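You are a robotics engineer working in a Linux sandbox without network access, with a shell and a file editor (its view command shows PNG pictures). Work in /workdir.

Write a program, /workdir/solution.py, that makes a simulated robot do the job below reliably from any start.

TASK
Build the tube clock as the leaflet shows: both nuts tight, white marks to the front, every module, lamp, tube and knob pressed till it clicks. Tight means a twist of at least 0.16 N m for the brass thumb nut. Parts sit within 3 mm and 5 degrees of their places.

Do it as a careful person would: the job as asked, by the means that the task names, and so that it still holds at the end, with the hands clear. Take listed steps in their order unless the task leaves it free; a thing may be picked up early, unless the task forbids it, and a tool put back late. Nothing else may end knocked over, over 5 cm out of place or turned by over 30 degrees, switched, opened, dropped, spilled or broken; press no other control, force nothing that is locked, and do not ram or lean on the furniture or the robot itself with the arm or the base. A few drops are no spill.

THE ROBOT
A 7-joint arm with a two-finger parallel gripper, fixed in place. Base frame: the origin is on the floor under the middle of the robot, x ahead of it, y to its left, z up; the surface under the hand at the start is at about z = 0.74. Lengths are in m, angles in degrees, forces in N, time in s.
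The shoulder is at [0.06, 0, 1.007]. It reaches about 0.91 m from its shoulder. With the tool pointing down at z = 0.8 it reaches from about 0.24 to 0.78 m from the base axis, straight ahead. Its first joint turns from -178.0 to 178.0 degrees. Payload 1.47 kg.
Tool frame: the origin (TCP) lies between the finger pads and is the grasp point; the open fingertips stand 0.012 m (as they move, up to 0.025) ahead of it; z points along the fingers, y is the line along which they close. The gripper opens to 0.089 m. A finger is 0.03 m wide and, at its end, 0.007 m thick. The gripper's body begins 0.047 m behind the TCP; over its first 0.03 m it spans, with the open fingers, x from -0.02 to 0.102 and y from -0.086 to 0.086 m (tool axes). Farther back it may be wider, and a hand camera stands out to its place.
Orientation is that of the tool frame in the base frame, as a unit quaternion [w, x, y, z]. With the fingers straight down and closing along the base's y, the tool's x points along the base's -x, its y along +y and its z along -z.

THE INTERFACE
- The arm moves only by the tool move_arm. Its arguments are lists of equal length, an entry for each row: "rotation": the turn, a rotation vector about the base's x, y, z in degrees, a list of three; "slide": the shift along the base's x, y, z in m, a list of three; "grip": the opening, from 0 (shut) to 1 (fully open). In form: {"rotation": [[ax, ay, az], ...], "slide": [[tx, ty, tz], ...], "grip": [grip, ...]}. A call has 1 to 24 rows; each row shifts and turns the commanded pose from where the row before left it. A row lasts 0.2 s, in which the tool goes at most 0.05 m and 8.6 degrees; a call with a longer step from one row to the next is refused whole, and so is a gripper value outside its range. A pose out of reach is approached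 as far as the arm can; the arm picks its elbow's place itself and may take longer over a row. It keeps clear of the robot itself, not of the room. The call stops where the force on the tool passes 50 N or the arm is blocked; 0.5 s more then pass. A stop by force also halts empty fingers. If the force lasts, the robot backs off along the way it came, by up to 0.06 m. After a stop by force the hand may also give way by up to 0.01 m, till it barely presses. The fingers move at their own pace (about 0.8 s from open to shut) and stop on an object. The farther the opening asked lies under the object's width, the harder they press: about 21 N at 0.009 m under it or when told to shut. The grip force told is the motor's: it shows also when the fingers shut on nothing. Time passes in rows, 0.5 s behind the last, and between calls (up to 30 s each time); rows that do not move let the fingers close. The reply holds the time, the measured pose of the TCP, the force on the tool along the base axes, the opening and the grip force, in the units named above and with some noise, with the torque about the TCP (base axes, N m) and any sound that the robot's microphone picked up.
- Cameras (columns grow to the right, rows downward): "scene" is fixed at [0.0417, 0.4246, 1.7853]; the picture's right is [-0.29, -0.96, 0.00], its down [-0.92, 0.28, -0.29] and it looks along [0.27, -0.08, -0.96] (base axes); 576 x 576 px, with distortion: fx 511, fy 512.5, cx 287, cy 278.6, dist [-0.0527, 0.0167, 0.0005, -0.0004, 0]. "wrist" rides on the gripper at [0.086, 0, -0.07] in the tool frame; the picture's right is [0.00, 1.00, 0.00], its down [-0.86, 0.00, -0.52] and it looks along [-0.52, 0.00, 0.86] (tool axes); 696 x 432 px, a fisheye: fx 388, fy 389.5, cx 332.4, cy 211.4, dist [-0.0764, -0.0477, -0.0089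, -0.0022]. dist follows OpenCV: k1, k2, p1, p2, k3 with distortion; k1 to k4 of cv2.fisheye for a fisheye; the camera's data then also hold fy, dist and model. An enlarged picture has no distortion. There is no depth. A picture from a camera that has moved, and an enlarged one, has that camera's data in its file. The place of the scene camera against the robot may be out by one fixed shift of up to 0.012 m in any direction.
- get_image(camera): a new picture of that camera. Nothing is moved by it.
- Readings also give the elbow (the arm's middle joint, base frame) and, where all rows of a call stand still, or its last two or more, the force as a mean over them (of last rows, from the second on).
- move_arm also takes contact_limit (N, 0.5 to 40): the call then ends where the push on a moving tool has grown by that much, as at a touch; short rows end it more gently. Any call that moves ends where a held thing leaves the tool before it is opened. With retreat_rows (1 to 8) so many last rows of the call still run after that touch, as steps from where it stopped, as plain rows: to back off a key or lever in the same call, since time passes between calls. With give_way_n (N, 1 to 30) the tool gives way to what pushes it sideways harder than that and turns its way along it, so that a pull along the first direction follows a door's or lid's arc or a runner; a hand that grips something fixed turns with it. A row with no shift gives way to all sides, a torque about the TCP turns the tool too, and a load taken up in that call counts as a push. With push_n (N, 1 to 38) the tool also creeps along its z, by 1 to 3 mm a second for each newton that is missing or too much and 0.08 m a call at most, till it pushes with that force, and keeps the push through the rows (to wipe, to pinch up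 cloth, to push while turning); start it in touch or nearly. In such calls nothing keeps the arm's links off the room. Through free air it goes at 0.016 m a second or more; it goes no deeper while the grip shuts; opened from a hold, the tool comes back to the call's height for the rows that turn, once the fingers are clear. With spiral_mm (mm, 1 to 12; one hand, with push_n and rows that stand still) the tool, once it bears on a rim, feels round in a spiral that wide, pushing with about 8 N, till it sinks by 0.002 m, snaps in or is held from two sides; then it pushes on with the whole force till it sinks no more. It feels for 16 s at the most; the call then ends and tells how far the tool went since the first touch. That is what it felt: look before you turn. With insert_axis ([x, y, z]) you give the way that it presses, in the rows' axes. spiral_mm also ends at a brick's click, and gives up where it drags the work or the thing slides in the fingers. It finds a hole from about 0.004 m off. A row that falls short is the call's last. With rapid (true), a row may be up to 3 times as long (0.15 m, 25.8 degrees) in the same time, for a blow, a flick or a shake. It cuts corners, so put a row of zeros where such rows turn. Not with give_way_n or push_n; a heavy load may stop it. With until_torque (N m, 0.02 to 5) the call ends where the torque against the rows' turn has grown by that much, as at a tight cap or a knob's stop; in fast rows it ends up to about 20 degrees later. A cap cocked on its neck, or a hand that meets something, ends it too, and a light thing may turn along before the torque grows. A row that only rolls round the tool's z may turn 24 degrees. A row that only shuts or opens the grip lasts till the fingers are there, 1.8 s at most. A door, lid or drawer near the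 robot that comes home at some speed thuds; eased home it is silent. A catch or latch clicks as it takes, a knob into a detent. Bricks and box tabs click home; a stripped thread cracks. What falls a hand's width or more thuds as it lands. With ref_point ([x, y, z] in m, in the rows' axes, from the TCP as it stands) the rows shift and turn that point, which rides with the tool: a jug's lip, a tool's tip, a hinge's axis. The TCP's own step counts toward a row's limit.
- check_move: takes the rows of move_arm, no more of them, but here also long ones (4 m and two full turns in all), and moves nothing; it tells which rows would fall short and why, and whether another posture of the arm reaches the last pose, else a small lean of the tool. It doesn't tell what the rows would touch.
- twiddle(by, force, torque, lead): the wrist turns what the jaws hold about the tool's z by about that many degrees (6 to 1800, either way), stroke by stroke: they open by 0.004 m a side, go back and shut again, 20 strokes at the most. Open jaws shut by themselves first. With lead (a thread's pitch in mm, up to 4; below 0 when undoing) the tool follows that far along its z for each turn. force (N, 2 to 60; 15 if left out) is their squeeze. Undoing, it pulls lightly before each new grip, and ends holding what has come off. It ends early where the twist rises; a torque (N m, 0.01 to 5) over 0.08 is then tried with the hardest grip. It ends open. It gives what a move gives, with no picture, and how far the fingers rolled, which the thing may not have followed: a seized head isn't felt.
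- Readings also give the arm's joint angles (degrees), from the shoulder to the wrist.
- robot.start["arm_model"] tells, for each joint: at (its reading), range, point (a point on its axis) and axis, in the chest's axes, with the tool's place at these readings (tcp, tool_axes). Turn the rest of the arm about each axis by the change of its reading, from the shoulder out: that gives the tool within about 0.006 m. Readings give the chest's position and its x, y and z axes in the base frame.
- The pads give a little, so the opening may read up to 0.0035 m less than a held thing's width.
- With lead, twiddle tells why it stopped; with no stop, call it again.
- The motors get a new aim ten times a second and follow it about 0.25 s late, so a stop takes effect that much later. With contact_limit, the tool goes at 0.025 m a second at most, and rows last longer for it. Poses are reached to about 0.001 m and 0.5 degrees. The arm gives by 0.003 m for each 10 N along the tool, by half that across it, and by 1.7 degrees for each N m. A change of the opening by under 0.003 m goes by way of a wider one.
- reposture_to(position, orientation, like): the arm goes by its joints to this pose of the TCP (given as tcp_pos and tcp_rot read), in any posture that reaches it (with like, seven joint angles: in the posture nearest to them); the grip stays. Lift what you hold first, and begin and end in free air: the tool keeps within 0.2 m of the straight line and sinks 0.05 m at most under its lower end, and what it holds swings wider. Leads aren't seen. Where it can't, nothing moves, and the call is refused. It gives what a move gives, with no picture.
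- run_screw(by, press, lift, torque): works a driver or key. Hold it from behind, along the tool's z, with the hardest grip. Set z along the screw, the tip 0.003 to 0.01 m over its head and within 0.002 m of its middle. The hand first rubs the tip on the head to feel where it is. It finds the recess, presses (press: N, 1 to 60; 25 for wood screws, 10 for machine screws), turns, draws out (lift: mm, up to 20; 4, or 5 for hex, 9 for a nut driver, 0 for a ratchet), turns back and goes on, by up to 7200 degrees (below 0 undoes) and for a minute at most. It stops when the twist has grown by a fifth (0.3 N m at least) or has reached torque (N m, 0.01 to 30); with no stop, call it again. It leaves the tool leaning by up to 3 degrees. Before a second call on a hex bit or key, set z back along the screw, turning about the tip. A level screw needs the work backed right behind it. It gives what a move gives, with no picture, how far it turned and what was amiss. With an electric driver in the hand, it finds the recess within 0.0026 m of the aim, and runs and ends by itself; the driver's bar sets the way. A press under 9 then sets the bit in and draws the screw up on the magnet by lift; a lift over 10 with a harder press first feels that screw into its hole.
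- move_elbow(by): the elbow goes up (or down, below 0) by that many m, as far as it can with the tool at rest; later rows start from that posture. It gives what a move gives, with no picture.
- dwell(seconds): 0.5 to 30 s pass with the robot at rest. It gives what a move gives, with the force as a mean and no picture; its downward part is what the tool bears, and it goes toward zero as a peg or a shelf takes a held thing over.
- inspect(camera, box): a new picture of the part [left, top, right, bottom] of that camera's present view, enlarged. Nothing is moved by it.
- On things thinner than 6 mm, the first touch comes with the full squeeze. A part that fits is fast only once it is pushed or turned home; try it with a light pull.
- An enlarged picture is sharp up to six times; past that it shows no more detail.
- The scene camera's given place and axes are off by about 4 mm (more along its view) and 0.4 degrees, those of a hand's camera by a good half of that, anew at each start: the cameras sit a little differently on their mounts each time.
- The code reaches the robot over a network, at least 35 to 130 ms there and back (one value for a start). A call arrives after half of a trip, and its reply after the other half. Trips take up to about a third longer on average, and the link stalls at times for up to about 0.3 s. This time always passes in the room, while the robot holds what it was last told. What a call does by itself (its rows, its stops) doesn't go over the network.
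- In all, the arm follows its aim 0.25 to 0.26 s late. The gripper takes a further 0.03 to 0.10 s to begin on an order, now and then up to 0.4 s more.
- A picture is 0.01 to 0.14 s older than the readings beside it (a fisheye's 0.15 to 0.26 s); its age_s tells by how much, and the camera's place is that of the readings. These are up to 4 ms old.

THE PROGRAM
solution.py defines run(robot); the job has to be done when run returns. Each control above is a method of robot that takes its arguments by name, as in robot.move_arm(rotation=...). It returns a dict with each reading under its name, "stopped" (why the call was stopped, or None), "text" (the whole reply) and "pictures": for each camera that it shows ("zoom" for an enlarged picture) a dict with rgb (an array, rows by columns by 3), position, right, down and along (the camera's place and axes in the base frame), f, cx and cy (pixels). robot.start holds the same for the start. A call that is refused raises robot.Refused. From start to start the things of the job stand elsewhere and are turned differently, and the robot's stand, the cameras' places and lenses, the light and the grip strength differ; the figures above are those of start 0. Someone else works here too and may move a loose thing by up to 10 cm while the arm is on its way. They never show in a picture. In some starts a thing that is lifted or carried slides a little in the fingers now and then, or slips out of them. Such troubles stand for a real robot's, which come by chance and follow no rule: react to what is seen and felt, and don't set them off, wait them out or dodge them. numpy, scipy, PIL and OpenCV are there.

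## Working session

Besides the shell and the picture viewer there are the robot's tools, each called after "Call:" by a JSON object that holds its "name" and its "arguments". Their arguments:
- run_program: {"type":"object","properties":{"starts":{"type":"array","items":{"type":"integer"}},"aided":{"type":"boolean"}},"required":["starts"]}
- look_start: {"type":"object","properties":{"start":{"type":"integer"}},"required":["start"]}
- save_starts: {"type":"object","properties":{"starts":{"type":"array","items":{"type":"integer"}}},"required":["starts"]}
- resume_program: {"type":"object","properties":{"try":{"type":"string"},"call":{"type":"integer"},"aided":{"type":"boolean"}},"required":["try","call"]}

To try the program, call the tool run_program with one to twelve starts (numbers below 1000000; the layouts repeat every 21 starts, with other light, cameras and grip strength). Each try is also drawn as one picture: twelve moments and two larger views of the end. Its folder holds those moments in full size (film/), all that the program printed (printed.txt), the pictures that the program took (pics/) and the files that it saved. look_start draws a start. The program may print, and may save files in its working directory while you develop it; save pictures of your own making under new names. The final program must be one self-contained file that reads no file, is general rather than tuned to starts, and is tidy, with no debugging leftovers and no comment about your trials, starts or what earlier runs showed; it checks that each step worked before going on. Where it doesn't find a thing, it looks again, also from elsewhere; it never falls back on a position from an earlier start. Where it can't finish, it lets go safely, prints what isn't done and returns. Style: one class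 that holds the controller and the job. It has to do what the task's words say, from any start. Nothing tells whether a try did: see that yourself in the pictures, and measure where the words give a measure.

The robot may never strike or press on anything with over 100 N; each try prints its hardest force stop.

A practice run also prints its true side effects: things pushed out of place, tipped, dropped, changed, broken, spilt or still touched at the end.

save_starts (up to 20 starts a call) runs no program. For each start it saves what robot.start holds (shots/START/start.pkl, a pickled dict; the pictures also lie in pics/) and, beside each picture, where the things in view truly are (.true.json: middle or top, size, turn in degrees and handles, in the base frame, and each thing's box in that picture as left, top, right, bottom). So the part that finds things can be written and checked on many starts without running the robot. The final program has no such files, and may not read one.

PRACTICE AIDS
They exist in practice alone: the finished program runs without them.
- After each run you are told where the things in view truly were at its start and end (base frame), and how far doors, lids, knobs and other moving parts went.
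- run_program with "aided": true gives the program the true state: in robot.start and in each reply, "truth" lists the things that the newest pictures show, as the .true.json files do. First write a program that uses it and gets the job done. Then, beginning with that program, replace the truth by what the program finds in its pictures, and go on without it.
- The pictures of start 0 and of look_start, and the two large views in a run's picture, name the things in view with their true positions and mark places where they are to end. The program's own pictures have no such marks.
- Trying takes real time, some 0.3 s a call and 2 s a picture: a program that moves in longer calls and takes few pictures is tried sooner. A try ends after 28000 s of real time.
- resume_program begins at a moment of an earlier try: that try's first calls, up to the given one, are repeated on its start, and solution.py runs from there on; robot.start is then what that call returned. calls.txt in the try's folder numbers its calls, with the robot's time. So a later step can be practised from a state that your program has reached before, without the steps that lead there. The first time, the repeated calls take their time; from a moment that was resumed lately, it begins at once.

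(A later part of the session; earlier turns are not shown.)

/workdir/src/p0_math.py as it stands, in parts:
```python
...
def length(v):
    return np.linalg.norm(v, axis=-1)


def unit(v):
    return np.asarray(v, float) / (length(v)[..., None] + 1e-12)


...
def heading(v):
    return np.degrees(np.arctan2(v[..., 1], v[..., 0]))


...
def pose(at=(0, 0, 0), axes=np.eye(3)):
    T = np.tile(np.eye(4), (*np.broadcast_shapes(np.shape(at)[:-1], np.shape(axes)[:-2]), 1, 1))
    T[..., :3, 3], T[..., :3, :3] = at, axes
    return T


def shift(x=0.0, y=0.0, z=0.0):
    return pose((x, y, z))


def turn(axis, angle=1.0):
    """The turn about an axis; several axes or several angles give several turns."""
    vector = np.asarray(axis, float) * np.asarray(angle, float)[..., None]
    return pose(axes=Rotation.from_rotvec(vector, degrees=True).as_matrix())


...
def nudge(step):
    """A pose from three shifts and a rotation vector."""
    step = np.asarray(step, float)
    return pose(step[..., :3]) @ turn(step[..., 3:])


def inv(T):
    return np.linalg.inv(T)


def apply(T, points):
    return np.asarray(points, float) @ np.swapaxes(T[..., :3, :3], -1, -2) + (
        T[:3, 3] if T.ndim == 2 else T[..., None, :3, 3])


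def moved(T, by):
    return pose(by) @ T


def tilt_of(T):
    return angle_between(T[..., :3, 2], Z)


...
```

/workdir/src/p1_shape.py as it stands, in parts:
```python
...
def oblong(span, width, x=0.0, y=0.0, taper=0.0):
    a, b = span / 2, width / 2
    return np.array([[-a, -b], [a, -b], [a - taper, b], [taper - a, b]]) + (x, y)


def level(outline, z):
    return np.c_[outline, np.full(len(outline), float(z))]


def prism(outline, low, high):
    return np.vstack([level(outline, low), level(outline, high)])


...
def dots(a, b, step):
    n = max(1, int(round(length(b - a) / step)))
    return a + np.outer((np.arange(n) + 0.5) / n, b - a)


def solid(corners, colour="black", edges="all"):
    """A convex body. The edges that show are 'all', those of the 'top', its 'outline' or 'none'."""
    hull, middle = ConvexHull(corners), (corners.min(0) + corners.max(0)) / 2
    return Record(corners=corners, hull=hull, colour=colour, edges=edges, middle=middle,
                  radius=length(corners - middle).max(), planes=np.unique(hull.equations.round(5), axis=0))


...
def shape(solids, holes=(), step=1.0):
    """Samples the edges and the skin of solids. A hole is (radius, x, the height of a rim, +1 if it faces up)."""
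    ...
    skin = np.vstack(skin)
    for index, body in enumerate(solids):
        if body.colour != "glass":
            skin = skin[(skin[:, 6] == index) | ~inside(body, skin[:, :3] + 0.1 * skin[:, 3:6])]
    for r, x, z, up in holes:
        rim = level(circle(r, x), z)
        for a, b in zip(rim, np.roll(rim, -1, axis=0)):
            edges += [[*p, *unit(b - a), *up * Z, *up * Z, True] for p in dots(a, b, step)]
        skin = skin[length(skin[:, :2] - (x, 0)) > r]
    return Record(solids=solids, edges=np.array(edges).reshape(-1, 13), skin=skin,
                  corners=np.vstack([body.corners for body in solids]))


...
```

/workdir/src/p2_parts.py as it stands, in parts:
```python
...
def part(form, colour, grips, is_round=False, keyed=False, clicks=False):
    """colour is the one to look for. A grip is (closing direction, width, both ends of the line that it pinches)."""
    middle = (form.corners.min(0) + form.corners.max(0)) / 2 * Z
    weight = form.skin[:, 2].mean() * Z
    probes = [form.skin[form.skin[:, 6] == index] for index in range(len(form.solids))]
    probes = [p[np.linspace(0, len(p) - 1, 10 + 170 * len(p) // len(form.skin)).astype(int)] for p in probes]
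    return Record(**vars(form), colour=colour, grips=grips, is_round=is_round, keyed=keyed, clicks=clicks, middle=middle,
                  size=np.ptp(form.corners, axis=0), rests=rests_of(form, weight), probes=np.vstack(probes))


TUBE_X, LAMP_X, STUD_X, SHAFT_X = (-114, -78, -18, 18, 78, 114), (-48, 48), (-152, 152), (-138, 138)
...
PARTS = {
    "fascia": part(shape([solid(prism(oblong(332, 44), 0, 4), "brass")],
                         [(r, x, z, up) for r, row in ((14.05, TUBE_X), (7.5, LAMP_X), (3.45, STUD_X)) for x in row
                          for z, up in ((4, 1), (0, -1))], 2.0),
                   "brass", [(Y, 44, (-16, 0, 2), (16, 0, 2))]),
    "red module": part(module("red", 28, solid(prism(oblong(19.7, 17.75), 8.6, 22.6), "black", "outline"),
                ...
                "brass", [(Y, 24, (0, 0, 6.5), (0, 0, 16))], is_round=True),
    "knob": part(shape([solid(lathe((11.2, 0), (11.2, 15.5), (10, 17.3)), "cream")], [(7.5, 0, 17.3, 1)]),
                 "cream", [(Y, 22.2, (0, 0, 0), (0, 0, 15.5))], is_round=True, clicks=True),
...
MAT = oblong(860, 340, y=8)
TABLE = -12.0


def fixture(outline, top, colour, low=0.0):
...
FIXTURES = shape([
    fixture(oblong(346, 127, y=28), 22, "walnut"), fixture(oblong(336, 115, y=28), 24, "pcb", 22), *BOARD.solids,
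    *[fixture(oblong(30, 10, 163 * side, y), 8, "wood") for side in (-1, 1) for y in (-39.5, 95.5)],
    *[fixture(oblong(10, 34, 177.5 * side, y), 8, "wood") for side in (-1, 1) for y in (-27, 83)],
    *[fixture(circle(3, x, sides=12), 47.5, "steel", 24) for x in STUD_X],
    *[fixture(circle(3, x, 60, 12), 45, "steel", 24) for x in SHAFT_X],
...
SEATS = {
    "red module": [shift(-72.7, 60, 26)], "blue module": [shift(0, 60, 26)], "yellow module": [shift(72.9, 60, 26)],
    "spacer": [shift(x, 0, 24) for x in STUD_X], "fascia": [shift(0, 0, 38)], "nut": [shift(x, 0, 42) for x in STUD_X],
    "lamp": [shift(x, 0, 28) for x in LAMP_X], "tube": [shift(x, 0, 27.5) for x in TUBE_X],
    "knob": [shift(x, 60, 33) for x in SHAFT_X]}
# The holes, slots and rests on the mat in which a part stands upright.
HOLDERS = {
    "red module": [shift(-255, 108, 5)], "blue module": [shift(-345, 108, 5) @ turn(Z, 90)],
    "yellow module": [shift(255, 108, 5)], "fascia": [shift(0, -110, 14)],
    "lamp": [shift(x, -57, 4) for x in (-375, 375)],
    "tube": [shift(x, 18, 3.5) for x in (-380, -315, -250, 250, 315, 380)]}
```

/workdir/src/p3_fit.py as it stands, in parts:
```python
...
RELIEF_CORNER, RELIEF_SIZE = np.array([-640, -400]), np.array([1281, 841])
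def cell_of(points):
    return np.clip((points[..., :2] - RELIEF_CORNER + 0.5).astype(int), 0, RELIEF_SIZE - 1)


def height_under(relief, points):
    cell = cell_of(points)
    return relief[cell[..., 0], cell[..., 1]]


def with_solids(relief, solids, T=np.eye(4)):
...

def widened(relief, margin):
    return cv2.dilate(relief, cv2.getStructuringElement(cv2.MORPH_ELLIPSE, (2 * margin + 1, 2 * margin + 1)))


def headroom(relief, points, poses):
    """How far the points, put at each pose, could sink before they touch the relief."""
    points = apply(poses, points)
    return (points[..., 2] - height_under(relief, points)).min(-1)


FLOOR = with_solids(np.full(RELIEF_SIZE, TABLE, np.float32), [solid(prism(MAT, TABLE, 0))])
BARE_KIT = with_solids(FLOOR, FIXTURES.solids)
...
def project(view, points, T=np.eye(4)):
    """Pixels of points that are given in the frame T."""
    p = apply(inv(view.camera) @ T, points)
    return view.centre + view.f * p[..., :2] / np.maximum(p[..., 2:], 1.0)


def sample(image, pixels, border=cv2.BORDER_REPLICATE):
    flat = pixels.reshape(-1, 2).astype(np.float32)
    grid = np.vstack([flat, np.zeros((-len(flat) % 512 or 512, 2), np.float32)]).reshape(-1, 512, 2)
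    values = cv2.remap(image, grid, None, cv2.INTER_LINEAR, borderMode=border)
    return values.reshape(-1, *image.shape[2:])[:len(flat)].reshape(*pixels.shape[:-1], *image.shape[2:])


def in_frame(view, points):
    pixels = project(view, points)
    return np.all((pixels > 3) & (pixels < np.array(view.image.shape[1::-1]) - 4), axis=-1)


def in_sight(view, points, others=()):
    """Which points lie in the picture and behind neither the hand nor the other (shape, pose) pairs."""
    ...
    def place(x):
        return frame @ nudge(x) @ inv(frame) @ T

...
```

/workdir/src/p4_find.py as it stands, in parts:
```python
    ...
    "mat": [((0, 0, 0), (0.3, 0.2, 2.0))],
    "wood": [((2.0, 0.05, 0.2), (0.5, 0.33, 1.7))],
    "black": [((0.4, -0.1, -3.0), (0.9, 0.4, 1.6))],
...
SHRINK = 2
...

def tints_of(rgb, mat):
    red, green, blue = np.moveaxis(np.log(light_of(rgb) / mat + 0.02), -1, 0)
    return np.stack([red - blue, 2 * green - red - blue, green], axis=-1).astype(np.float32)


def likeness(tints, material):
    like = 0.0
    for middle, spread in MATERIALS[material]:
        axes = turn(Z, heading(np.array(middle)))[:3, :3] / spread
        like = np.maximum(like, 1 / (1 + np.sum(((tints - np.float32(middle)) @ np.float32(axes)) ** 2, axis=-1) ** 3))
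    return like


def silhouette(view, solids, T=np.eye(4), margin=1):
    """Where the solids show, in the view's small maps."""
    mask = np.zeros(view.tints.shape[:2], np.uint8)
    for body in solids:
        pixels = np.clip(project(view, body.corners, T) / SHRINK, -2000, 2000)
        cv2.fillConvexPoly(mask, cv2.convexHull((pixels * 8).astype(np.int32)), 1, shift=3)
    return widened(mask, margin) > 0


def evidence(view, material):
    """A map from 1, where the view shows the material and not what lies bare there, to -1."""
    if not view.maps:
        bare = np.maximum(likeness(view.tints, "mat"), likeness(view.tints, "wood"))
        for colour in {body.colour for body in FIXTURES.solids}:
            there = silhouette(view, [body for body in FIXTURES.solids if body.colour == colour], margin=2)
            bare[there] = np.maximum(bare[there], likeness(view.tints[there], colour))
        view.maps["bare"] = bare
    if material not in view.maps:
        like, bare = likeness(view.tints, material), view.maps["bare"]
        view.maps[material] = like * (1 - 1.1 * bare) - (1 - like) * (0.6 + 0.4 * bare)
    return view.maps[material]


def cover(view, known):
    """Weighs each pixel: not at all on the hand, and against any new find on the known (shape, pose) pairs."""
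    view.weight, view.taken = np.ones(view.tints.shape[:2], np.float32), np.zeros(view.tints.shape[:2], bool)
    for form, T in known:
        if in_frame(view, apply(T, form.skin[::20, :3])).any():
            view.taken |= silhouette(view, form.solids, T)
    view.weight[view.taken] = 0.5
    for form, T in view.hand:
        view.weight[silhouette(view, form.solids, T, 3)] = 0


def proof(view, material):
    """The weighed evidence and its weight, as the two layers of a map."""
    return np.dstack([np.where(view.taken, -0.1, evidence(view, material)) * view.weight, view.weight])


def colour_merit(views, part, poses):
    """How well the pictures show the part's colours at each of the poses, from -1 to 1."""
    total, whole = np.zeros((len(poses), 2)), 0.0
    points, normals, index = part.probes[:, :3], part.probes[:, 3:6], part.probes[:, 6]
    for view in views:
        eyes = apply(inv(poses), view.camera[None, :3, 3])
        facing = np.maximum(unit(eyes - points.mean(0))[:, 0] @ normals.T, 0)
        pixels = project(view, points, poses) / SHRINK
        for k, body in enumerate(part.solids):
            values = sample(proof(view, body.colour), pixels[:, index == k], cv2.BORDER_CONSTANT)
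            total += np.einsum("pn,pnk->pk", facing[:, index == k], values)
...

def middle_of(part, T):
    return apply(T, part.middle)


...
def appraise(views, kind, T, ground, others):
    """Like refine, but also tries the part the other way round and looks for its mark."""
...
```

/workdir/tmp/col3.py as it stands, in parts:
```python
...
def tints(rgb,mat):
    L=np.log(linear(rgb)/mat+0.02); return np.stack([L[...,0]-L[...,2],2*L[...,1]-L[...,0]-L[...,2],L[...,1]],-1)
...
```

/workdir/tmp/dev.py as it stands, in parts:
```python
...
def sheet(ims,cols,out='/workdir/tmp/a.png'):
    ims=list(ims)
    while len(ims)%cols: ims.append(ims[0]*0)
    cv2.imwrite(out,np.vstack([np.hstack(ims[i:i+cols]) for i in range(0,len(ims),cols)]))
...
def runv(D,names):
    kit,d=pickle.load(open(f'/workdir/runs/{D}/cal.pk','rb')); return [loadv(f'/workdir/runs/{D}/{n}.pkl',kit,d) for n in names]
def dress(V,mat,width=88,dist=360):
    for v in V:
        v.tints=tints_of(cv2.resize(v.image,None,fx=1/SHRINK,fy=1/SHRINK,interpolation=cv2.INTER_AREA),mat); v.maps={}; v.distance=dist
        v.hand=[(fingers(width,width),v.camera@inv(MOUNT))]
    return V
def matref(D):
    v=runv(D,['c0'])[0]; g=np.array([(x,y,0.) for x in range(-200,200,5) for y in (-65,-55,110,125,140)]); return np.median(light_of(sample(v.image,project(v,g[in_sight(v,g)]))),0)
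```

View /workdir/tmp/a.png

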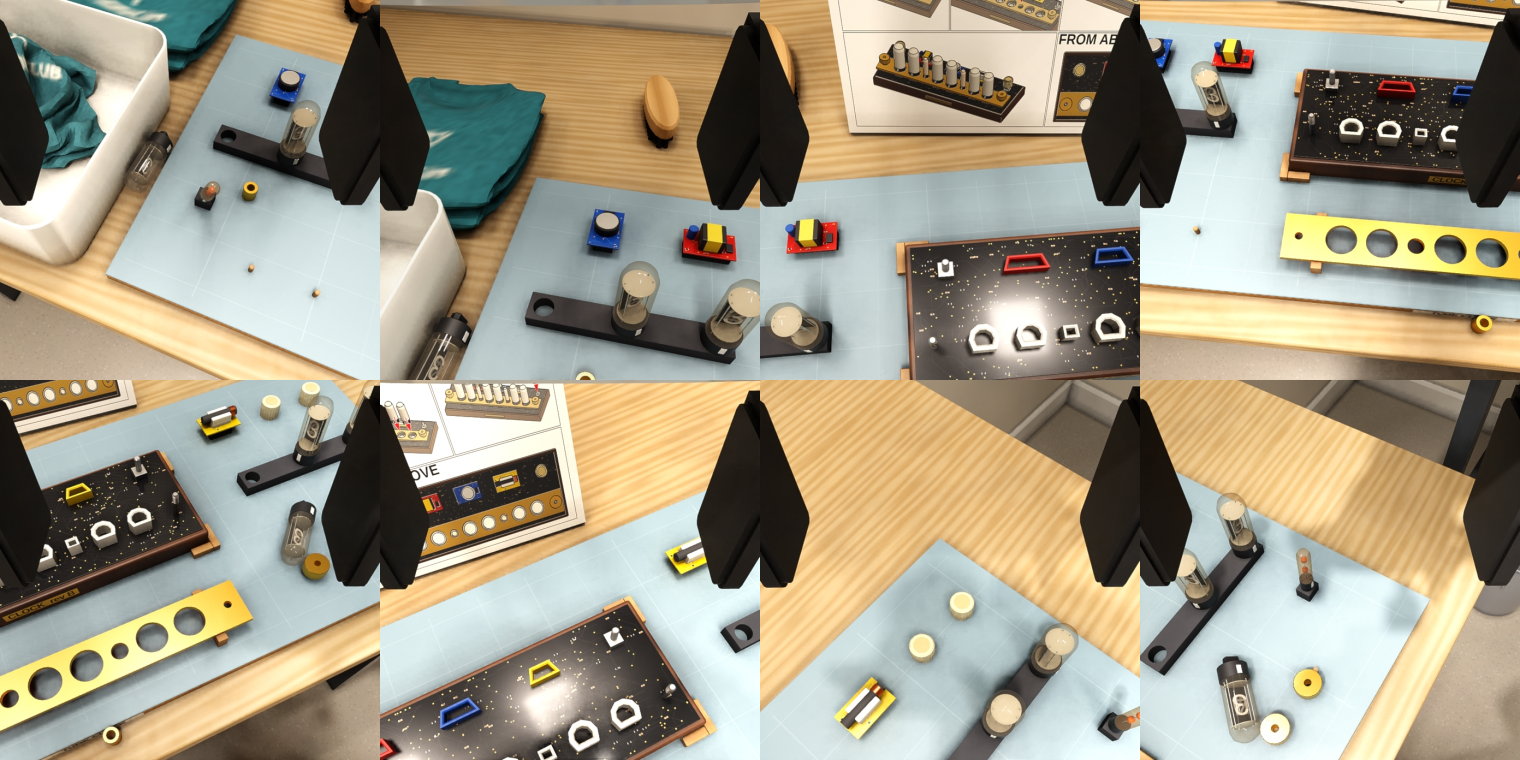

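```bash
cd /workdir; cp -r src src_bak1; python - <<'E'
import re
s=open('src/p2_parts.py').read()
s=s.replace('[(7.5, 0, 17.3, 1)])','[(7.5, 0, 17.3, 1), (3.2, 0, 0, -1)])')
s=s.replace('shift(x, 60, 33) for x in SHAFT_X','shift(x, 60, 36) for x in SHAFT_X')
open('src/p2_parts.py','w').write(s)
s=open('src/p1_shape.py').read()
s=s.replace('skin = skin[length(skin[:, :2] - (x, 0)) > r]','skin = skin[(length(skin[:, :2] - (x, 0)) > r) | (r > 7 and len(holes) < 3)]') if 0 else s
open('src/p1_shape.py','w').write(s)
E
cat > tmp/v1.py <<'E'
exec(open('tmp/dev.py').read())
def bins_of(t): 
    b=np.clip((t[...,:2]*8+40).astype(int),0,99); return b[...,0],b[...,1]
ims=[]
for s in (1,2,15,20):
    D=f'010_start{s}'; V=dress(runv(D,[f's{k}' for k in range(16)]),matref(D))
    band=np.vstack([level(dots(a,b,3)[:,:2],TABLE) for m in (16,22,28) for o in [oblong(860+2*m,340+2*m,y=8)] for a,b in zip(o,np.roll(o,-1,0))])
    T=np.vstack([sample(v.tints,project(v,band[in_sight(v,band)])/SHRINK) for v in V])
    print(s,len(T),np.percentile(T,[5,25,50,75,95],axis=0).T.round(2).tolist())
    T=T[T[:,0]>np.median(T[:,0])-0.6]
    h=np.zeros((100,100),'f4'); np.add.at(h,bins_of(T),1); h=cv2.GaussianBlur(h,(0,0),1); pal=h/(h+0.02*h.max())
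    grid=np.dstack([np.moveaxis(np.mgrid[0:1281,0:841],0,-1)+RELIEF_CORNER,np.full((1281,841),TABLE)])
    best=np.zeros((1281,841),'f4'); best2=best.copy(); t=time.time()
    for v in V:
        cover(v,[])
        like=pal[bins_of(v.tints)]*(v.tints[...,2]>-2.5)*v.weight
        px=project(v,grid)/SHRINK
        best=np.maximum(best,sample(cv2.GaussianBlur(like.astype('f4'),(0,0),1.5),px,cv2.BORDER_CONSTANT))
        best2=np.maximum(best2,sample(cv2.GaussianBlur((likeness(v.tints,'wood')*v.weight).astype('f4'),(0,0),1.5),px,cv2.BORDER_CONSTANT))
    print(time.time()-t)
    for b in (best,best2): ims.append(cv2.resize((b.T[::-1]*255).astype('u1'),None,fx=.5,fy=.5))
sheet(ims,2)
E
python tmp/v1.py
```

```text
1 8522 [[0.96, 1.85, 1.96, 2.06, 2.17], [-0.16, 0.05, 0.13, 0.17, 0.23], [-1.65, -0.43, -0.1, 0.25, 0.88]]
2.6905479431152344
2 8496 [[0.69, 1.84, 1.94, 2.05, 2.91], [-0.16, 0.0, 0.09, 0.14, 0.91], [-1.44, -0.23, 0.14, 0.57, 1.24]]
1.826521873474121
15 8689 [[0.9, 1.83, 2.0, 2.16, 2.38], [-0.25, -0.07, 0.01, 0.07, 0.41], [-1.9, -0.27, 0.08, 0.46, 1.19]]
2.950054407119751
20 8366 [[0.74, 1.82, 1.95, 2.06, 2.34], [-0.15, -0.01, 0.05, 0.1, 0.16], [-1.9, -0.42, -0.0, 0.32, 0.8]]
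2.4374477863311768
```

View /workdir/tmp/a.png

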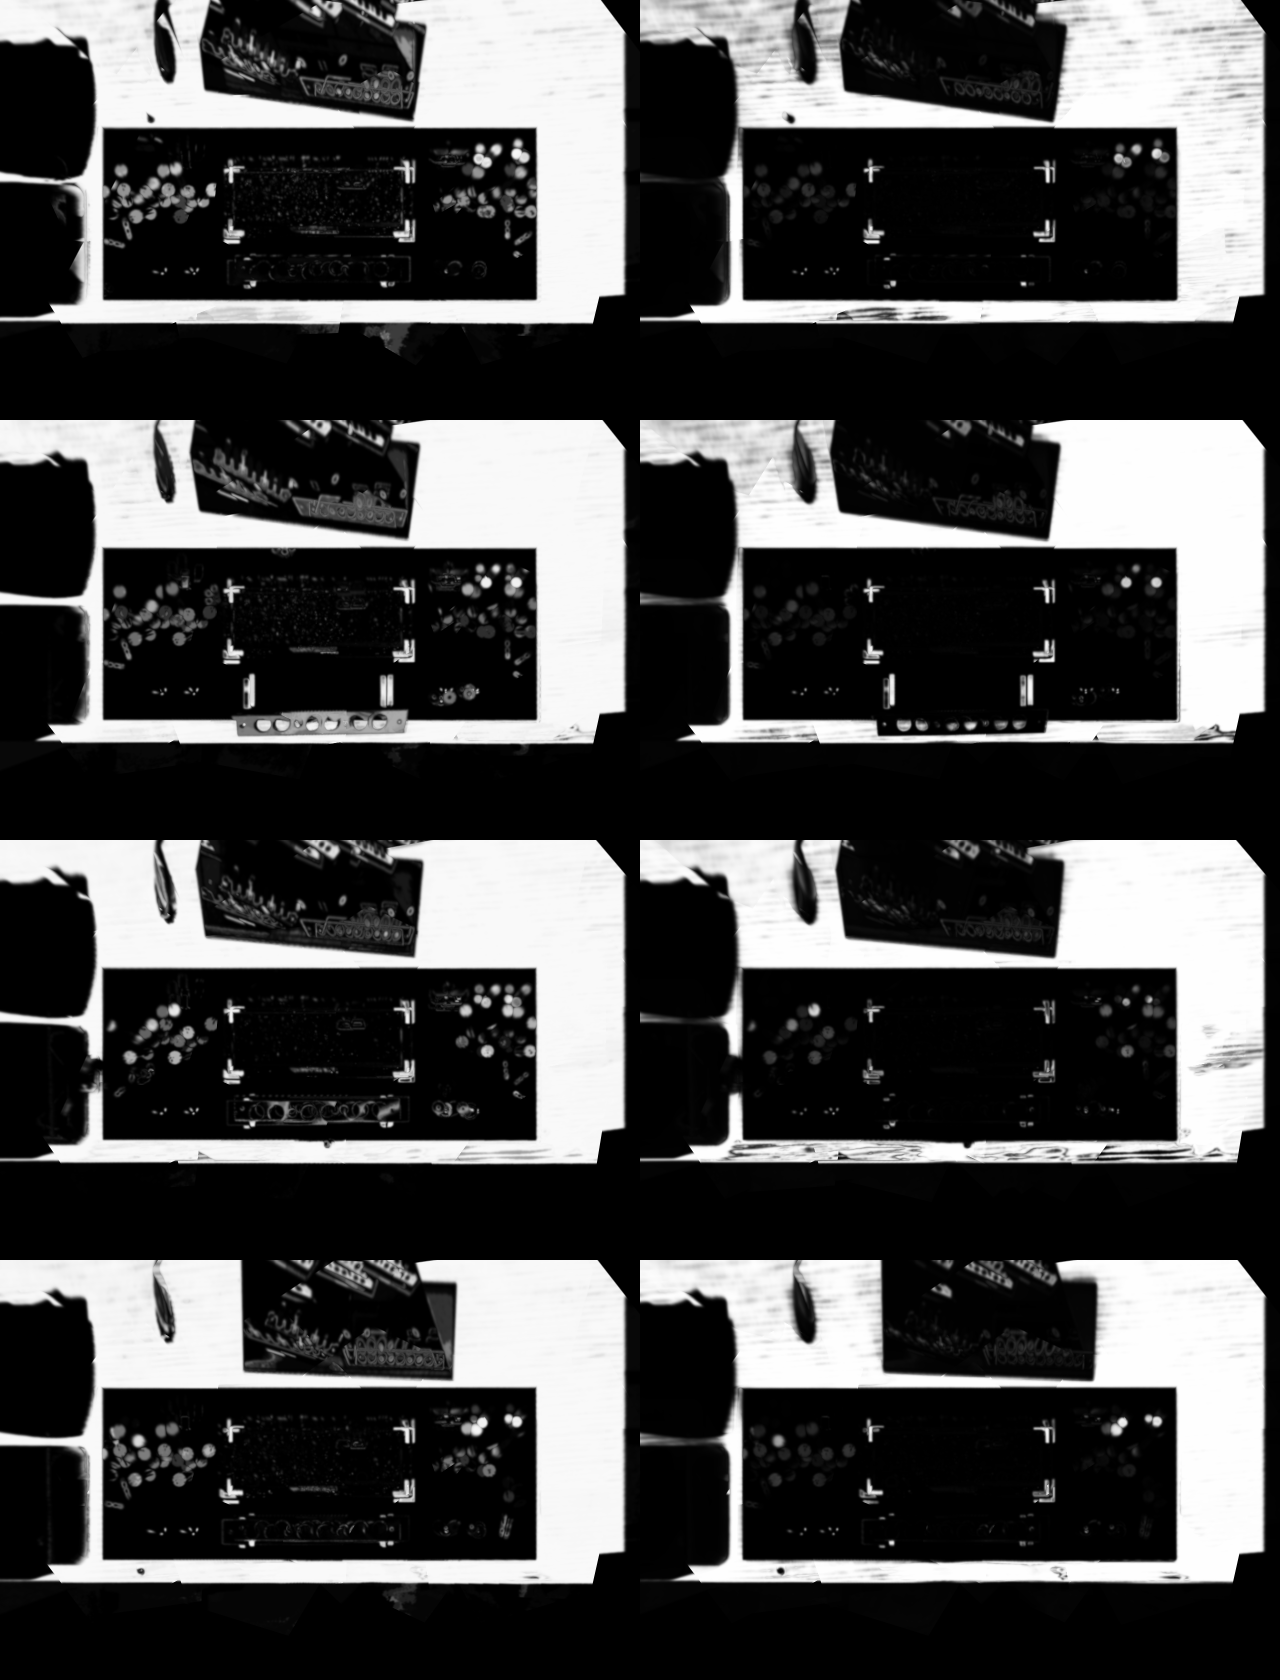

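```bash
cd /workdir; python - <<'E'
s=open('src/p4_find.py').read()
a=s.index('def evidence('); b=s.index('def middle_of(')
new='''def evidence(view, material):
    """A map from 1, where the view shows the material and not what lies bare there, to -1."""
    if "bare" not in view.maps:
        bare = np.maximum(likeness(view.tints, "mat"), likeness(view.tints, "wood") * ~silhouette(view, [MAT_SLAB], margin=-2))
        for colour in {body.colour for body in FIXTURES.solids}:
            there = silhouette(view, [body for body in FIXTURES.solids if body.colour == colour], margin=2)
            bare[there] = np.maximum(bare[there], likeness(view.tints[there], colour))
        view.maps["bare"] = bare
    like, bare = likeness(view.tints, material), view.maps["bare"]
    return like * (1 - 1.1 * bare) - (1 - like) * (0.6 + 0.4 * bare)


def cover(view, known):
    """Weighs each pixel: not at all on the hand, and against any new find on the known (shape, pose) pairs."""
    view.weight, view.taken = np.ones(view.tints.shape[:2], np.float32), np.zeros(view.tints.shape[:2], bool)
    for form, T in known:
        if in_frame(view, apply(T, form.skin[::20, :3])).any():
            view.taken |= silhouette(view, form.solids, T)
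    view.weight[view.taken] = 0.5
    for form, T in view.hand:
        view.weight[silhouette(view, form.solids, T, 3)] = 0
    view.proofs = {}


def proof(view, material):
    """The weighed evidence and its weight, as the two layers of a map."""
    if material not in view.maps:
        view.maps[material] = evidence(view, material)
    if material not in view.proofs:
        view.proofs[material] = np.dstack([np.where(view.taken, -0.1, view.maps[material]) * view.weight, view.weight])
    return view.proofs[material]


def bare_table(views):
    """The relief's cells that hold the mat, or in which some view shows the table's wood."""
    cells = np.dstack([*np.mgrid[:RELIEF_SIZE[0], :RELIEF_SIZE[1]] + RELIEF_CORNER[:, None, None], np.full(RELIEF_SIZE, TABLE)])
    bare = FLOOR > TABLE
    for view in views:
        wood = cv2.GaussianBlur(np.float32(likeness(view.tints, "wood") * view.weight), (0, 0), 1.5)
        bare |= sample(wood, project(view, cells) / SHRINK, cv2.BORDER_CONSTANT) > 0.5
    return widened(widened(np.uint8(bare), -4), 4) > 0


def clutter_of(bare):
    """A relief that safely covers whatever large things stand on the table: they rise steeply from their feet."""
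    taken = widened(widened(np.uint8(~bare), -24), 24)
    taken[:, :cell_of(MAT)[:, 1].min() - 10] = 0
    depth = cv2.distanceTransform(taken, cv2.DIST_L2, 3)
    return np.where(taken, np.minimum(90 + 2.5 * depth, 280), TABLE).astype(np.float32)


def colour_merit(views, part, poses):
    """How well the pictures show the part's colours at each of the poses, from about -1 to 1."""
    votes, seen = np.zeros((2, len(poses)))
    points, normals, index = part.probes[:, :3], part.probes[:, 3:6], part.probes[:, 6]
    for view in views:
        eyes = apply(inv(poses), view.camera[None, :3, 3])
        facing = np.maximum(unit(eyes - points.mean(0))[:, 0] @ normals.T, 0)
        pixels = project(view, points, poses) / SHRINK
        total = sum(np.einsum("pn,pnk->kp", facing[:, index == k],
                              sample(proof(view, body.colour), pixels[:, index == k], cv2.BORDER_CONSTANT))
                    for k, body in enumerate(part.solids))
        votes += total[0] / (len(points) / 4)
        seen += total[1] / facing.sum(1)
    return votes / np.maximum(seen, min(len(views), 1.5) * min(1.0, 150 / part.size.max()))


def showing(views, point, radius=0.0):
    """The views that take in a place."""
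    return [view for view in views if in_frame(view, point + radius * np.array([0 * X, X, -X, Y, -Y])).any()]


def likely_places(views, part, ground, room, count):
    """The places in the room (a mask of cells) where several views show the part's chief colour."""
    radius = {"orange": 2.0, "glass": 8.0}.get(part.colour, part.size[1] / 4)
    grid = np.moveaxis(np.mgrid[-560:560:3.0, -230:330:3.0], 0, -1)
    grid = grid[height_under(room, grid)]
    points = np.stack([np.c_[grid, height_under(ground, grid) + above] for above in (7, 15, 28, 42)])
    total = np.zeros((*points.shape[:-1], 2), np.float32)
    for view in views:
        blur = radius * view.f / view.distance / SHRINK / 1.5
        seen = in_frame(view, points)
        total[seen] += sample(cv2.GaussianBlur(proof(view, part.colour), (0, 0), blur), project(view, points[seen]) / SHRINK)
    merit = total[..., 0] / np.maximum(total[..., 1], min(len(views), 1.7)) - np.reshape((0, 0.02, 0.1, 0.2), (4, 1))
    merit[total[..., 1] < 0.3] = -1
    places = []
    while len(places) < count and merit.max() > -0.3:
        places.append(points[np.unravel_index(np.argmax(merit), merit.shape)])
        merit[:, length(grid - places[-1][:2]) < max(18, 0.3 * part.size.max())] = -1
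    return places


def hunt(views, part, place, ground, rng):
    """A few unlike poses near a place at which the part's colours suit the pictures well, by random search."""
    count, tilts = 1500, tilt_of(part.rests)
    odds = 1 / (np.abs(tilts - tilts[:, None]) < 8).sum(1)
    lean = rng.normal(0, 22, (count, 3)) * (rng.random((count, 1)) < 0.3 * (part.size.max() > 30)) * (1, 1, 0)
    poses = turn(Z, rng.uniform(0, 360, count)) @ turn(lean) @ part.rests[rng.choice(len(odds), count, p=odds / odds.sum())]
    poses = moved(poses, place + rng.normal(0, 0.2 * part.size.max(), (count, 3)) * (1, 1, 0))
    poses = moved(poses, -np.outer(headroom(ground, part.probes[:, :3], poses), Z))
    arm = np.array([np.delete(part.size, k).max() / 2 for k in range(3)])
    spread = np.r_[3 + part.size / 25, np.minimum(np.degrees(3.5 / arm), 15 if part.size.max() > 30 else 5)]
    for share in (1.3, 1, 0.7, 0.5, 0.35, 0.2, 0):
        merit = colour_merit(views, part, poses) - 0.015 * np.abs(headroom(ground, part.probes[:, :3], poses))
        poses = poses[np.argsort(-merit)]
        niche = np.round(1.4 * poses[:, 2, :3] * (Z if part.is_round else 1)) @ (9, 3, 1)
        rank = np.cumsum(niche[:, None] == niche, axis=1).diagonal()
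        best, leaders = poses[rank <= 10][:30], poses[rank == 1][:3]
        steps = pose(part.middle) @ nudge(rng.normal(0, 1, (10 * len(best), 6)) * spread * share) @ pose(-part.middle)
        poses = np.concatenate([best, np.repeat(best, 10, axis=0) @ steps])
    return leaders


'''
s=s[:a]+new+s[b:]
s=s.replace("    return widened(mask, margin) > 0","    return widened(mask, margin) > 0")
open('src/p4_find.py','w').write(s)
s=open('src/p3_fit.py').read()
s=s.replace('''def widened(relief, margin):
    return cv2.dilate(relief, cv2.getStructuringElement(cv2.MORPH_ELLIPSE, (2 * margin + 1, 2 * margin + 1)))
''','''def widened(relief, margin):
    """Lets what is high grow sideways by the margin, or shrink if that is below 0."""
    disc = cv2.getStructuringElement(cv2.MORPH_ELLIPSE, (2 * abs(margin) + 1, 2 * abs(margin) + 1))
    return (cv2.dilate if margin > 0 else cv2.erode)(relief, disc)
''')
s=s.replace("[solid(prism(MAT, TABLE, 0))])","[MAT_SLAB])")
open('src/p3_fit.py','w').write(s)
s=open('src/p2_parts.py').read()
s=s.replace("TABLE = -12.0\n","TABLE = -12.0\nMAT_SLAB = solid(prism(MAT, TABLE, 0))\n")
open('src/p2_parts.py','w').write(s)
E
cat > tmp/t1.py <<'E'
exec(open('tmp/dev.py').read())
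rng=np.random.default_rng(0)
s=int(sys.argv[1]); D=f'010_start{s}'; V=dress(runv(D,[f's{k}' for k in range(16)]),matref(D))
things=[]
def known(): return [(PARTS[f.kind],f.T) for f in things]
def show(tag,f,t): print(tag,f.kind,middle_of(PARTS[f.kind],f.T).round(1),'tilt %.0f yaw %.0f sup %.2f col %.2f'%(tilt_of(f.T),heading(f.T[:3,0]),f.support,f.colours),'mark %.2f'%getattr(f,'contrast',0),'%.1fs'%(time.time()-t))
ground=BARE_KIT
for v in V: cover(v,[])
t=time.time(); bare=bare_table(V); room=widened(widened(np.uint8(bare),30),-24)>0; print('mask',time.time()-t)
def add(f):
    global ground
    things.append(f); ground=with_solids(ground,PARTS[f.kind].solids,f.T)
    for v in V: cover(v,known())
for kind,H in HOLDERS.items():
    for T in H:
        t=time.time(); W=showing(V,middle_of(PARTS[kind],T),PARTS[kind].size.max()*.4); c=colour_merit(W,PARTS[kind],T[None])[0]
        if c<-0.2: print('  empty',kind,T[:3,3],'%.2f'%c); continue
        f=appraise(W,kind,T,BARE_KIT,[(FIXTURES,np.eye(4))]+known()); show('home %.2f'%c,f,t)
        if f.merit>0.5: add(f)
for kind,part in PARTS.items():
    miss=len(SEATS[kind])-sum(f.kind==kind for f in things)
    if not miss: continue
    t=time.time(); F=[]
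    for p in likely_places(V,part,ground,room,miss+2):
        W=showing(V,p,part.size.max()*.4); G=[appraise(W,kind,T,ground,[(FIXTURES,np.eye(4))]+known()) for T in hunt(W,part,p,ground,rng)]
        G.sort(key=lambda f:-f.merit); F.append(G[0]); show('  cand %s'%p.round(),F[-1],t)
        for f in G[1:]:
            if G[0].merit>.4: show('            alt',f,t)
    for f in sorted(F,key=lambda f:-f.merit):
        if miss and f.merit>.4 and all(length(middle_of(part,f.T)-middle_of(PARTS[g.kind],g.T))>12 for g in things): add(f); miss-=1
c=clutter_of(bare|(widened(ground,3)>FLOOR+1))
cv2.imwrite('tmp/a.png',np.clip((np.maximum(c,ground).T[::-1]+12)*2.2,0,255).astype('u1'))
E
python tmp/t1.py 15
```

```text
mask 2.146409749984741
home 0.10 red module [-255.2  108.4   16.4] tilt 0 yaw 0 sup 0.57 col 0.10 mark 0.00 1.4s
home 0.28 blue module [-345.3  108.4   13.8] tilt 0 yaw 90 sup 0.59 col 0.30 mark 0.00 1.3s
home 0.03 yellow module [254.8 107.3  15.6] tilt 0 yaw -0 sup 0.59 col 0.06 mark 0.00 1.1s
home 0.41 fascia [  -0.2 -110.    15.9] tilt 0 yaw -0 sup 0.67 col 0.41 mark 0.00 0.5s
  empty lamp [-375.  -57.    4.] -0.40
home 0.14 lamp [374.5 -57.9  34.9] tilt 0 yaw -1 sup 0.66 col 0.19 mark 0.47 0.6s
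  empty tube [-380.    18.     3.5] -0.74
home 0.31 tube [-315.4   18.6   40.9] tilt 0 yaw -3 sup 0.51 col 0.31 mark 0.28 1.0s
home 0.37 tube [-250.4   18.3   40.9] tilt 0 yaw -0 sup 0.54 col 0.38 mark 0.24 1.2s
  empty tube [250.   18.    3.5] -0.79
home 0.11 tube [314.6  17.3  41. ] tilt 0 yaw -71 sup 0.57 col 0.25 mark 0.40 1.2s
home 0.36 tube [379.7  17.4  41. ] tilt 0 yaw -1 sup 0.64 col 0.38 mark 0.67 1.2s
  cand [-467.   22.    3.] tube [-459.1    9.2   16.3] tilt 49 yaw -142 sup 0.12 col 0.67 mark 0.13 3.8s
            alt tube [-466.5   21.3    5.4] tilt 90 yaw 3 sup 0.13 col 0.63 mark 0.00 3.8s
            alt tube [-473.7   51.6   12.5] tilt 91 yaw 177 sup 0.09 col 0.38 mark 0.00 3.8s
  cand [-467.  -86.    3.] tube [-471.6  -69.1    0.9] tilt 91 yaw -174 sup 0.16 col 0.61 mark 0.04 5.7s
            alt tube [-460.5  -69.1   14.5] tilt 91 yaw 148 sup 0.14 col 0.42 mark 0.25 5.7s
            alt tube [-459.6  -57.4   18.2] tilt 0 yaw 2 sup 0.15 col 0.23 mark 0.12 5.7s
  cand [-467. -110.    3.] tube [-461.7  -63.6   13. ] tilt 122 yaw 169 sup 0.15 col 0.62 mark 0.00 8.4s
            alt tube [-469.3 -124.9    5.9] tilt 90 yaw -12 sup 0.08 col 0.54 mark 0.00 8.4s
            alt tube [-467.2 -124.4    9.9] tilt 90 yaw -20 sup 0.09 col 0.51 mark 0.00 8.4s
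  cand [-467. -134.    3.] tube [-463.8  -85.2   14.3] tilt 91 yaw 164 sup 0.10 col 0.55 mark 0.00 10.4s
  cand [-368.  -68.   42.] lamp [-367.8  -66.9   38.8] tilt 24 yaw 2 sup 0.38 col 0.02 mark 0.51 3.3s
  cand [-461.  -86.   17.] lamp [-444.4  -19.2   44.8] tilt 90 yaw 0 sup 0.16 col 0.57 mark 0.00 5.1s
            alt lamp [-466.8 -115.1   12.2] tilt 91 yaw 180 sup 0.06 col 0.50 mark 0.01 5.1s
            alt lamp [-445.9  -27.3   51.8] tilt 90 yaw -14 sup 0.06 col 0.43 mark 0.00 5.1s
  cand [-155. -125.   25.] lamp [-131.1 -110.7   24.2] tilt 90 yaw 106 sup 0.14 col -0.07 mark 0.00 6.4s
  cand [ 301. -110.    7.] nut [ 294.6 -109.7    8. ] tilt 0 yaw -142 sup 0.66 col 0.58 mark 0.00 2.7s
            alt nut [ 295.6 -108.    10.4] tilt 53 yaw -41 sup 0.37 col 0.78 mark 0.00 2.7s
            alt nut [ 296.1 -107.5   12. ] tilt 90 yaw -30 sup 0.24 col 0.61 mark 0.00 2.7s
  cand [ 253. -110.    7.] nut [ 249.7 -107.7    8. ] tilt 0 yaw 15 sup 0.62 col 0.69 mark 0.00 6.4s
            alt nut [ 249.7 -107.7    8. ] tilt 0 yaw -88 sup 0.62 col 0.65 mark 0.00 6.4s
            alt nut [ 252.6 -107.2   12. ] tilt 90 yaw -72 sup 0.21 col 0.56 mark 0.00 6.4s
  cand [ 274. -188.   -5.] nut [ 274.3 -196.1    3. ] tilt 53 yaw 93 sup 0.06 col 0.59 mark 0.00 9.6s
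  cand [160. 211.  30.] nut [160.1 231.7   7.9] tilt 90 yaw -11 sup 0.23 col 0.86 mark 0.00 12.9s
            alt nut [165.2 241.   -1.6] tilt 53 yaw -175 sup 0.28 col 0.72 mark 0.00 12.9s
            alt nut [160.4 232.2   5.7] tilt 0 yaw -108 sup 0.27 col 0.72 mark 0.00 12.9s
  cand [322. 103.   7.] knob [324.7 107.5   8.7] tilt 0 yaw 55 sup 0.47 col 0.27 mark 0.00 6.3s
            alt knob [324.4 107.9   8.3] tilt 82 yaw 76 sup 0.25 col 0.36 mark 0.00 6.3s
            alt knob [324.6 106.2  11.1] tilt 90 yaw 27 sup 0.26 col 0.29 mark 0.00 6.3s
  cand [376. 103.   7.] knob [379.9 107.5   8.7] tilt 0 yaw 119 sup 0.48 col 0.29 mark 0.00 11.6s
            alt knob [379.9 107.5   8.7] tilt 0 yaw -130 sup 0.48 col 0.28 mark 0.00 11.6s
            alt knob [380.1 107.5   7.2] tilt 90 yaw 34 sup 0.28 col 0.33 mark 0.00 11.6s
  cand [ 280. -182.   -5.] knob [ 285.9 -191.6   -0.8] tilt 90 yaw -4 sup 0.06 col 0.16 mark 0.00 13.4s
  cand [202. 319.   3.] knob [211.1 320.2  -0.8] tilt 90 yaw 50 sup 0.19 col 0.09 mark 0.00 16.0s
  cand [ 388. -185.   -5.] spacer [ 393.5 -187.4   -5.2] tilt 90 yaw 126 sup 0.01 col 0.64 mark 0.00 1.6s
  cand [ 274. -188.   -5.] spacer [ 270.9 -197.2   -5.2] tilt 90 yaw -91 sup 0.11 col 0.37 mark 0.00 3.0s
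  cand [-335.  -32.    7.] spacer [-338.   -32.5    7. ] tilt 0 yaw -49 sup 0.62 col 0.56 mark 0.00 6.5s
            alt spacer [-338.   -32.5    7. ] tilt 0 yaw -70 sup 0.62 col 0.54 mark 0.00 6.5s
            alt spacer [-338.8  -32.2    6.8] tilt 90 yaw -19 sup 0.38 col 0.46 mark 0.00 6.5s
  cand [ 406. -185.   -5.] spacer [ 399.6 -190.4   -5.2] tilt 90 yaw 96 sup 0.01 col 0.65 mark 0.00 8.0s
```

```bash
cd /workdir; python - <<'E'
s=open('src/p4_find.py').read()
s=s.replace('''def showing(''','''def grain_of(view):
    """Which way the edges run around each pixel, as the cosine and sine of twice the angle, scaled by their clarity."""
    if "grain" not in view.maps:
        small = shrunk(view.image)
        down, across = np.gradient(small, axis=(0, 1)) / (25 + small.mean(2, keepdims=True))
        field = np.stack([down ** 2 - across ** 2, -2 * down * across], axis=-1).sum(2)
        view.maps["grain"] = cv2.GaussianBlur(field / (np.sum(down ** 2 + across ** 2, axis=2)[..., None] + 0.008), (0, 0), 0.8)
    return view.maps["grain"]


def outline_merit(views, part, poses):
    """How well the pictures' edges run along the part's at each of the poses, from about -1 to 1."""
    votes, seen = np.zeros((2, len(poses)))
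    e = part.rims
    for view in views:
        rays = unit(apply(inv(poses), view.camera[None, :3, 3])[:, 0] - part.middle)
        first, second = rays @ e[:, 6:9].T, rays @ e[:, 9:12].T
        index, k = np.nonzero((np.maximum(first, second) > -0.1) & ((np.minimum(first, second) < 0.1) | (e[:, 12] > 0)))
        pixels, ahead = project(view, np.stack([e[k, :3], e[k, :3] + e[k, 3:6]], axis=1), poses[index]).swapaxes(0, 1) / SHRINK
        x, y = unit(ahead - pixels).T
        weight = sample(view.weight * ~view.taken, pixels, cv2.BORDER_CONSTANT) / np.bincount(index)[index]
        cosine, sine = sample(grain_of(view), pixels).T
        votes += np.bincount(index, weight * (cosine * (x * x - y * y) + sine * 2 * x * y))
        seen += np.bincount(index, weight)
    return votes / np.maximum(seen, min(len(views), 1.5) * min(1.0, 150 / part.size.max()))


def showing(''')
s=s.replace('''def tints_of(''','''def shrunk(image):
    return cv2.resize(image, None, fx=1 / SHRINK, fy=1 / SHRINK, interpolation=cv2.INTER_AREA)


def tints_of(''')
s=s.replace("merit = colour_merit(views, part, poses) - 0.015 * np.abs(headroom(ground, part.probes[:, :3], poses))",
"merit = (outline_merit(views, part, poses) + 0.5 * colour_merit(views, part, poses)\n                 - 0.015 * np.abs(headroom(ground, part.probes[:, :3], poses)))")
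s=s.replace('''"wood": [((2.0, 0.05, 0.2), (0.5, 0.33, 1.7))],''','''"wood": [((2.0, 0.05, 0.2), (0.5, 0.33, 1.7)), ((1.7, 0.35, 1.2), (0.55, 0.35, 0.7))],''')
s=s.replace('''def cover(view, known):
    """Weighs each pixel: not at all on the hand, and against any new find on the known (shape, pose) pairs."""
''','''def cover(view, known):
    """Weighs each pixel: not at all on the hand, and against any new find on the known (shape, pose) pairs."""
''')
s=s.replace('''        total[seen] += sample(cv2.GaussianBlur(proof(view, part.colour), (0, 0), blur), project(view, points[seen]) / SHRINK)
''','''        spots, around = (cv2.GaussianBlur(proof(view, part.colour), (0, 0), blur * k) for k in (1, 4))
        spots[..., 0] -= 0.7 * np.maximum(around[..., 0] + 0.2, 0)
        total[seen] += sample(spots, project(view, points[seen]) / SHRINK)
''')
s=s.replace("merit.max() > -0.3","merit.max() > -0.4")
open('src/p4_find.py','w').write(s)
s=open('src/p2_parts.py').read()
s=s.replace("probes=np.vstack(probes))","probes=np.vstack(probes),\n                  rims=form.edges[(np.arange(300) * 0.618034 % 1 * len(form.edges)).astype(int)])")
open('src/p2_parts.py','w').write(s)
E
sed -i 's/room=widened(widened(np.uint8(bare),30),-24)>0/room=widened(widened(np.uint8(bare),45),-49)>0/; s/f.merit>.4 and/f.support>.33 and/; s/G\[0\].merit>.4/G[0].support>.3/' tmp/t1.py; python tmp/t1.py 15 | grep -v home
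```

```text
mask 3.292189359664917
  empty lamp [-375.  -57.    4.] -0.40
  empty tube [-380.    18.     3.5] -0.74
  empty tube [250.   18.    3.5] -0.79
  cand [259. -62.   7.] tube [254.8 -67.1  12.8] tilt 90 yaw 138 sup 0.52 col 0.59 mark 0.19 6.7s
            alt tube [256.6 -73.1  36. ] tilt 167 yaw -101 sup 0.26 col 0.23 mark 0.41 6.7s
            alt tube [263.3 -62.3  25.9] tilt 46 yaw 165 sup 0.26 col 0.19 mark 0.40 6.7s
  cand [241. -83.   7.] tube [254.8 -67.1  12.8] tilt 90 yaw 35 sup 0.52 col 0.55 mark 0.18 10.9s
            alt tube [258.4 -66.8  23.1] tilt 63 yaw -72 sup 0.25 col 0.43 mark 0.01 10.9s
            alt tube [254.4 -74.9  34.1] tilt 158 yaw -162 sup 0.26 col 0.26 mark 0.25 10.9s
  cand [-464. -149.    3.] tube [-465.5 -119.6   11.4] tilt 57 yaw -13 sup 0.08 col 0.56 mark 0.00 14.1s
  cand [-458. -110.   16.] tube [-468.7 -119.7    4.1] tilt 96 yaw -179 sup 0.14 col 0.43 mark 0.00 17.0s
  cand [-368.  -68.   42.] lamp [-370.   -66.8   37.3] tilt 25 yaw 130 sup 0.39 col 0.01 mark 0.01 6.1s
            alt lamp [-366.8  -67.8   42. ] tilt 24 yaw 39 sup 0.35 col -0.01 mark 0.16 6.1s
            alt lamp [-380.   -61.6   21.6] tilt 107 yaw -78 sup 0.23 col -0.40 mark 0.00 6.1s
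  cand [ 43. -95.  25.] lamp [  66.4 -107.6   45.1] tilt 154 yaw 3 sup 0.19 col -0.05 mark 0.04 9.2s
  cand [106. -95.  25.] lamp [ 119.1 -107.7   45.7] tilt 155 yaw -3 sup 0.22 col -0.04 mark 0.03 11.0s
  cand [ 301. -110.    7.] nut [ 294.6 -109.7    8. ] tilt 0 yaw 35 sup 0.67 col 0.70 mark 0.00 3.9s
            alt nut [ 294.6 -109.7    8. ] tilt 0 yaw -113 sup 0.67 col 0.61 mark 0.00 3.9s
            alt nut [ 294.5 -112.8   12. ] tilt 90 yaw 180 sup 0.29 col 0.56 mark 0.00 3.9s
  cand [ 253. -110.    7.] nut [ 249.7 -107.7    8. ] tilt 0 yaw -76 sup 0.62 col 0.65 mark 0.00 7.5s
            alt nut [ 249.7 -107.7    8. ] tilt 0 yaw -157 sup 0.63 col 0.63 mark 0.00 7.5s
            alt nut [ 251. -111.   12.] tilt 90 yaw -156 sup 0.27 col 0.49 mark 0.00 7.5s
  cand [325. 106.  15.] nut [325.1 105.9   8. ] tilt 0 yaw -153 sup 0.25 col 0.32 mark 0.00 13.6s
  cand [379. 106.  15.] nut [380.7 108.9   9.4] tilt 81 yaw 138 sup 0.25 col 0.39 mark 0.00 19.6s
  cand [322. 103.   7.] knob [324.7 107.5   8.7] tilt 0 yaw -175 sup 0.47 col 0.31 mark 0.00 6.9s
            alt knob [324.7 107.5   8.7] tilt 0 yaw -97 sup 0.47 col 0.28 mark 0.00 6.9s
            alt knob [325.6 106.5   8.8] tilt 92 yaw 36 sup 0.28 col 0.33 mark 0.00 6.9s
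  cand [376. 103.   7.] knob [379.9 107.5   8.7] tilt 0 yaw 158 sup 0.48 col 0.32 mark 0.00 12.4s
            alt knob [379.9 107.5   8.7] tilt 0 yaw 120 sup 0.48 col 0.30 mark 0.00 12.4s
            alt knob [380.3 106.8   8.4] tilt 96 yaw -155 sup 0.25 col 0.34 mark 0.00 12.4s
  cand [-470. -158.    3.] knob [-472.7 -153.     1.1] tilt 124 yaw 30 sup 0.17 col 0.01 mark 0.00 15.7s
  cand [202. 274.   3.] knob [205.2 281.3  -2.1] tilt 83 yaw 66 sup 0.25 col 0.03 mark 0.00 20.1s
  cand [-335.  -32.    7.] spacer [-338.   -32.5    7. ] tilt 0 yaw 74 sup 0.62 col 0.54 mark 0.00 4.2s
            alt spacer [-338.   -32.5    7. ] tilt 0 yaw 54 sup 0.62 col 0.53 mark 0.00 4.2s
            alt spacer [-339.   -32.1    6.8] tilt 90 yaw -19 sup 0.38 col 0.45 mark 0.00 4.2s
  cand [ 388. -185.   -5.] spacer [ 393.5 -187.8   -5.2] tilt 90 yaw -173 sup 0.02 col 0.27 mark 0.00 6.1s
  cand [  13. -173.   -5.] spacer [  13.7 -169.6   -5. ] tilt 0 yaw 115 sup 0.65 col 0.30 mark 0.00 9.2s
            alt spacer [  13.7 -169.5   -5. ] tilt 0 yaw -27 sup 0.64 col 0.27 mark 0.00 9.2s
            alt spacer [  14.8 -171.5    2.6] tilt 90 yaw -118 sup 0.28 col 0.22 mark 0.00 9.2s
  cand [ 274. -188.   -5.] spacer [ 264.8 -197.3   -5.2] tilt 90 yaw -90 sup 0.11 col 0.11 mark 0.00 11.7s
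```

```bash
cd /workdir; cat > tmp/t2.py <<'E'
exec(open('tmp/dev.py').read())
D='010_start15'; V=dress(runv(D,[f's{k}' for k in range(16)]),matref(D))
for v in V: cover(v,[])
bare=bare_table(V); room=widened(widened(np.uint8(bare),45),-49)>0
P=np.array([-446,-35,1.]); ims=[]; ev=[]; gr=[]
for v in showing(V,P,20):
    c=project(v,P); h=90; M=np.array([[-150/h,0,150+150/h*c[0]],[0,-150/h,150+150/h*c[1]]])
    ims.append(cv2.warpAffine(v.rgb[:,:,::-1],M,(300,300)))
    M2=M*[2,2,1]
    e=np.dstack([proof(v,k)[...,0] for k in ('black','glass','mica')]); ev.append(cv2.warpAffine((np.clip(e*.5+.5,0,1)*255).astype('u1'),M2,(300,300)))
    g=grain_of(v); gr.append(cv2.warpAffine((np.clip(np.dstack([g,length(g)*2-1])*.5+.5,0,1)*255).astype('u1'),M2,(300,300)))
m=np.dstack([bare,room,FLOOR>-5]).astype('u1').transpose(1,0,2)[::-1]*200
for l in (ims,ev,gr): l.append(np.ascontiguousarray(m[340:640,50:350]))
sheet(ims+ev+gr,len(ims))
E
python tmp/t2.py
```

```text
(no output)
```

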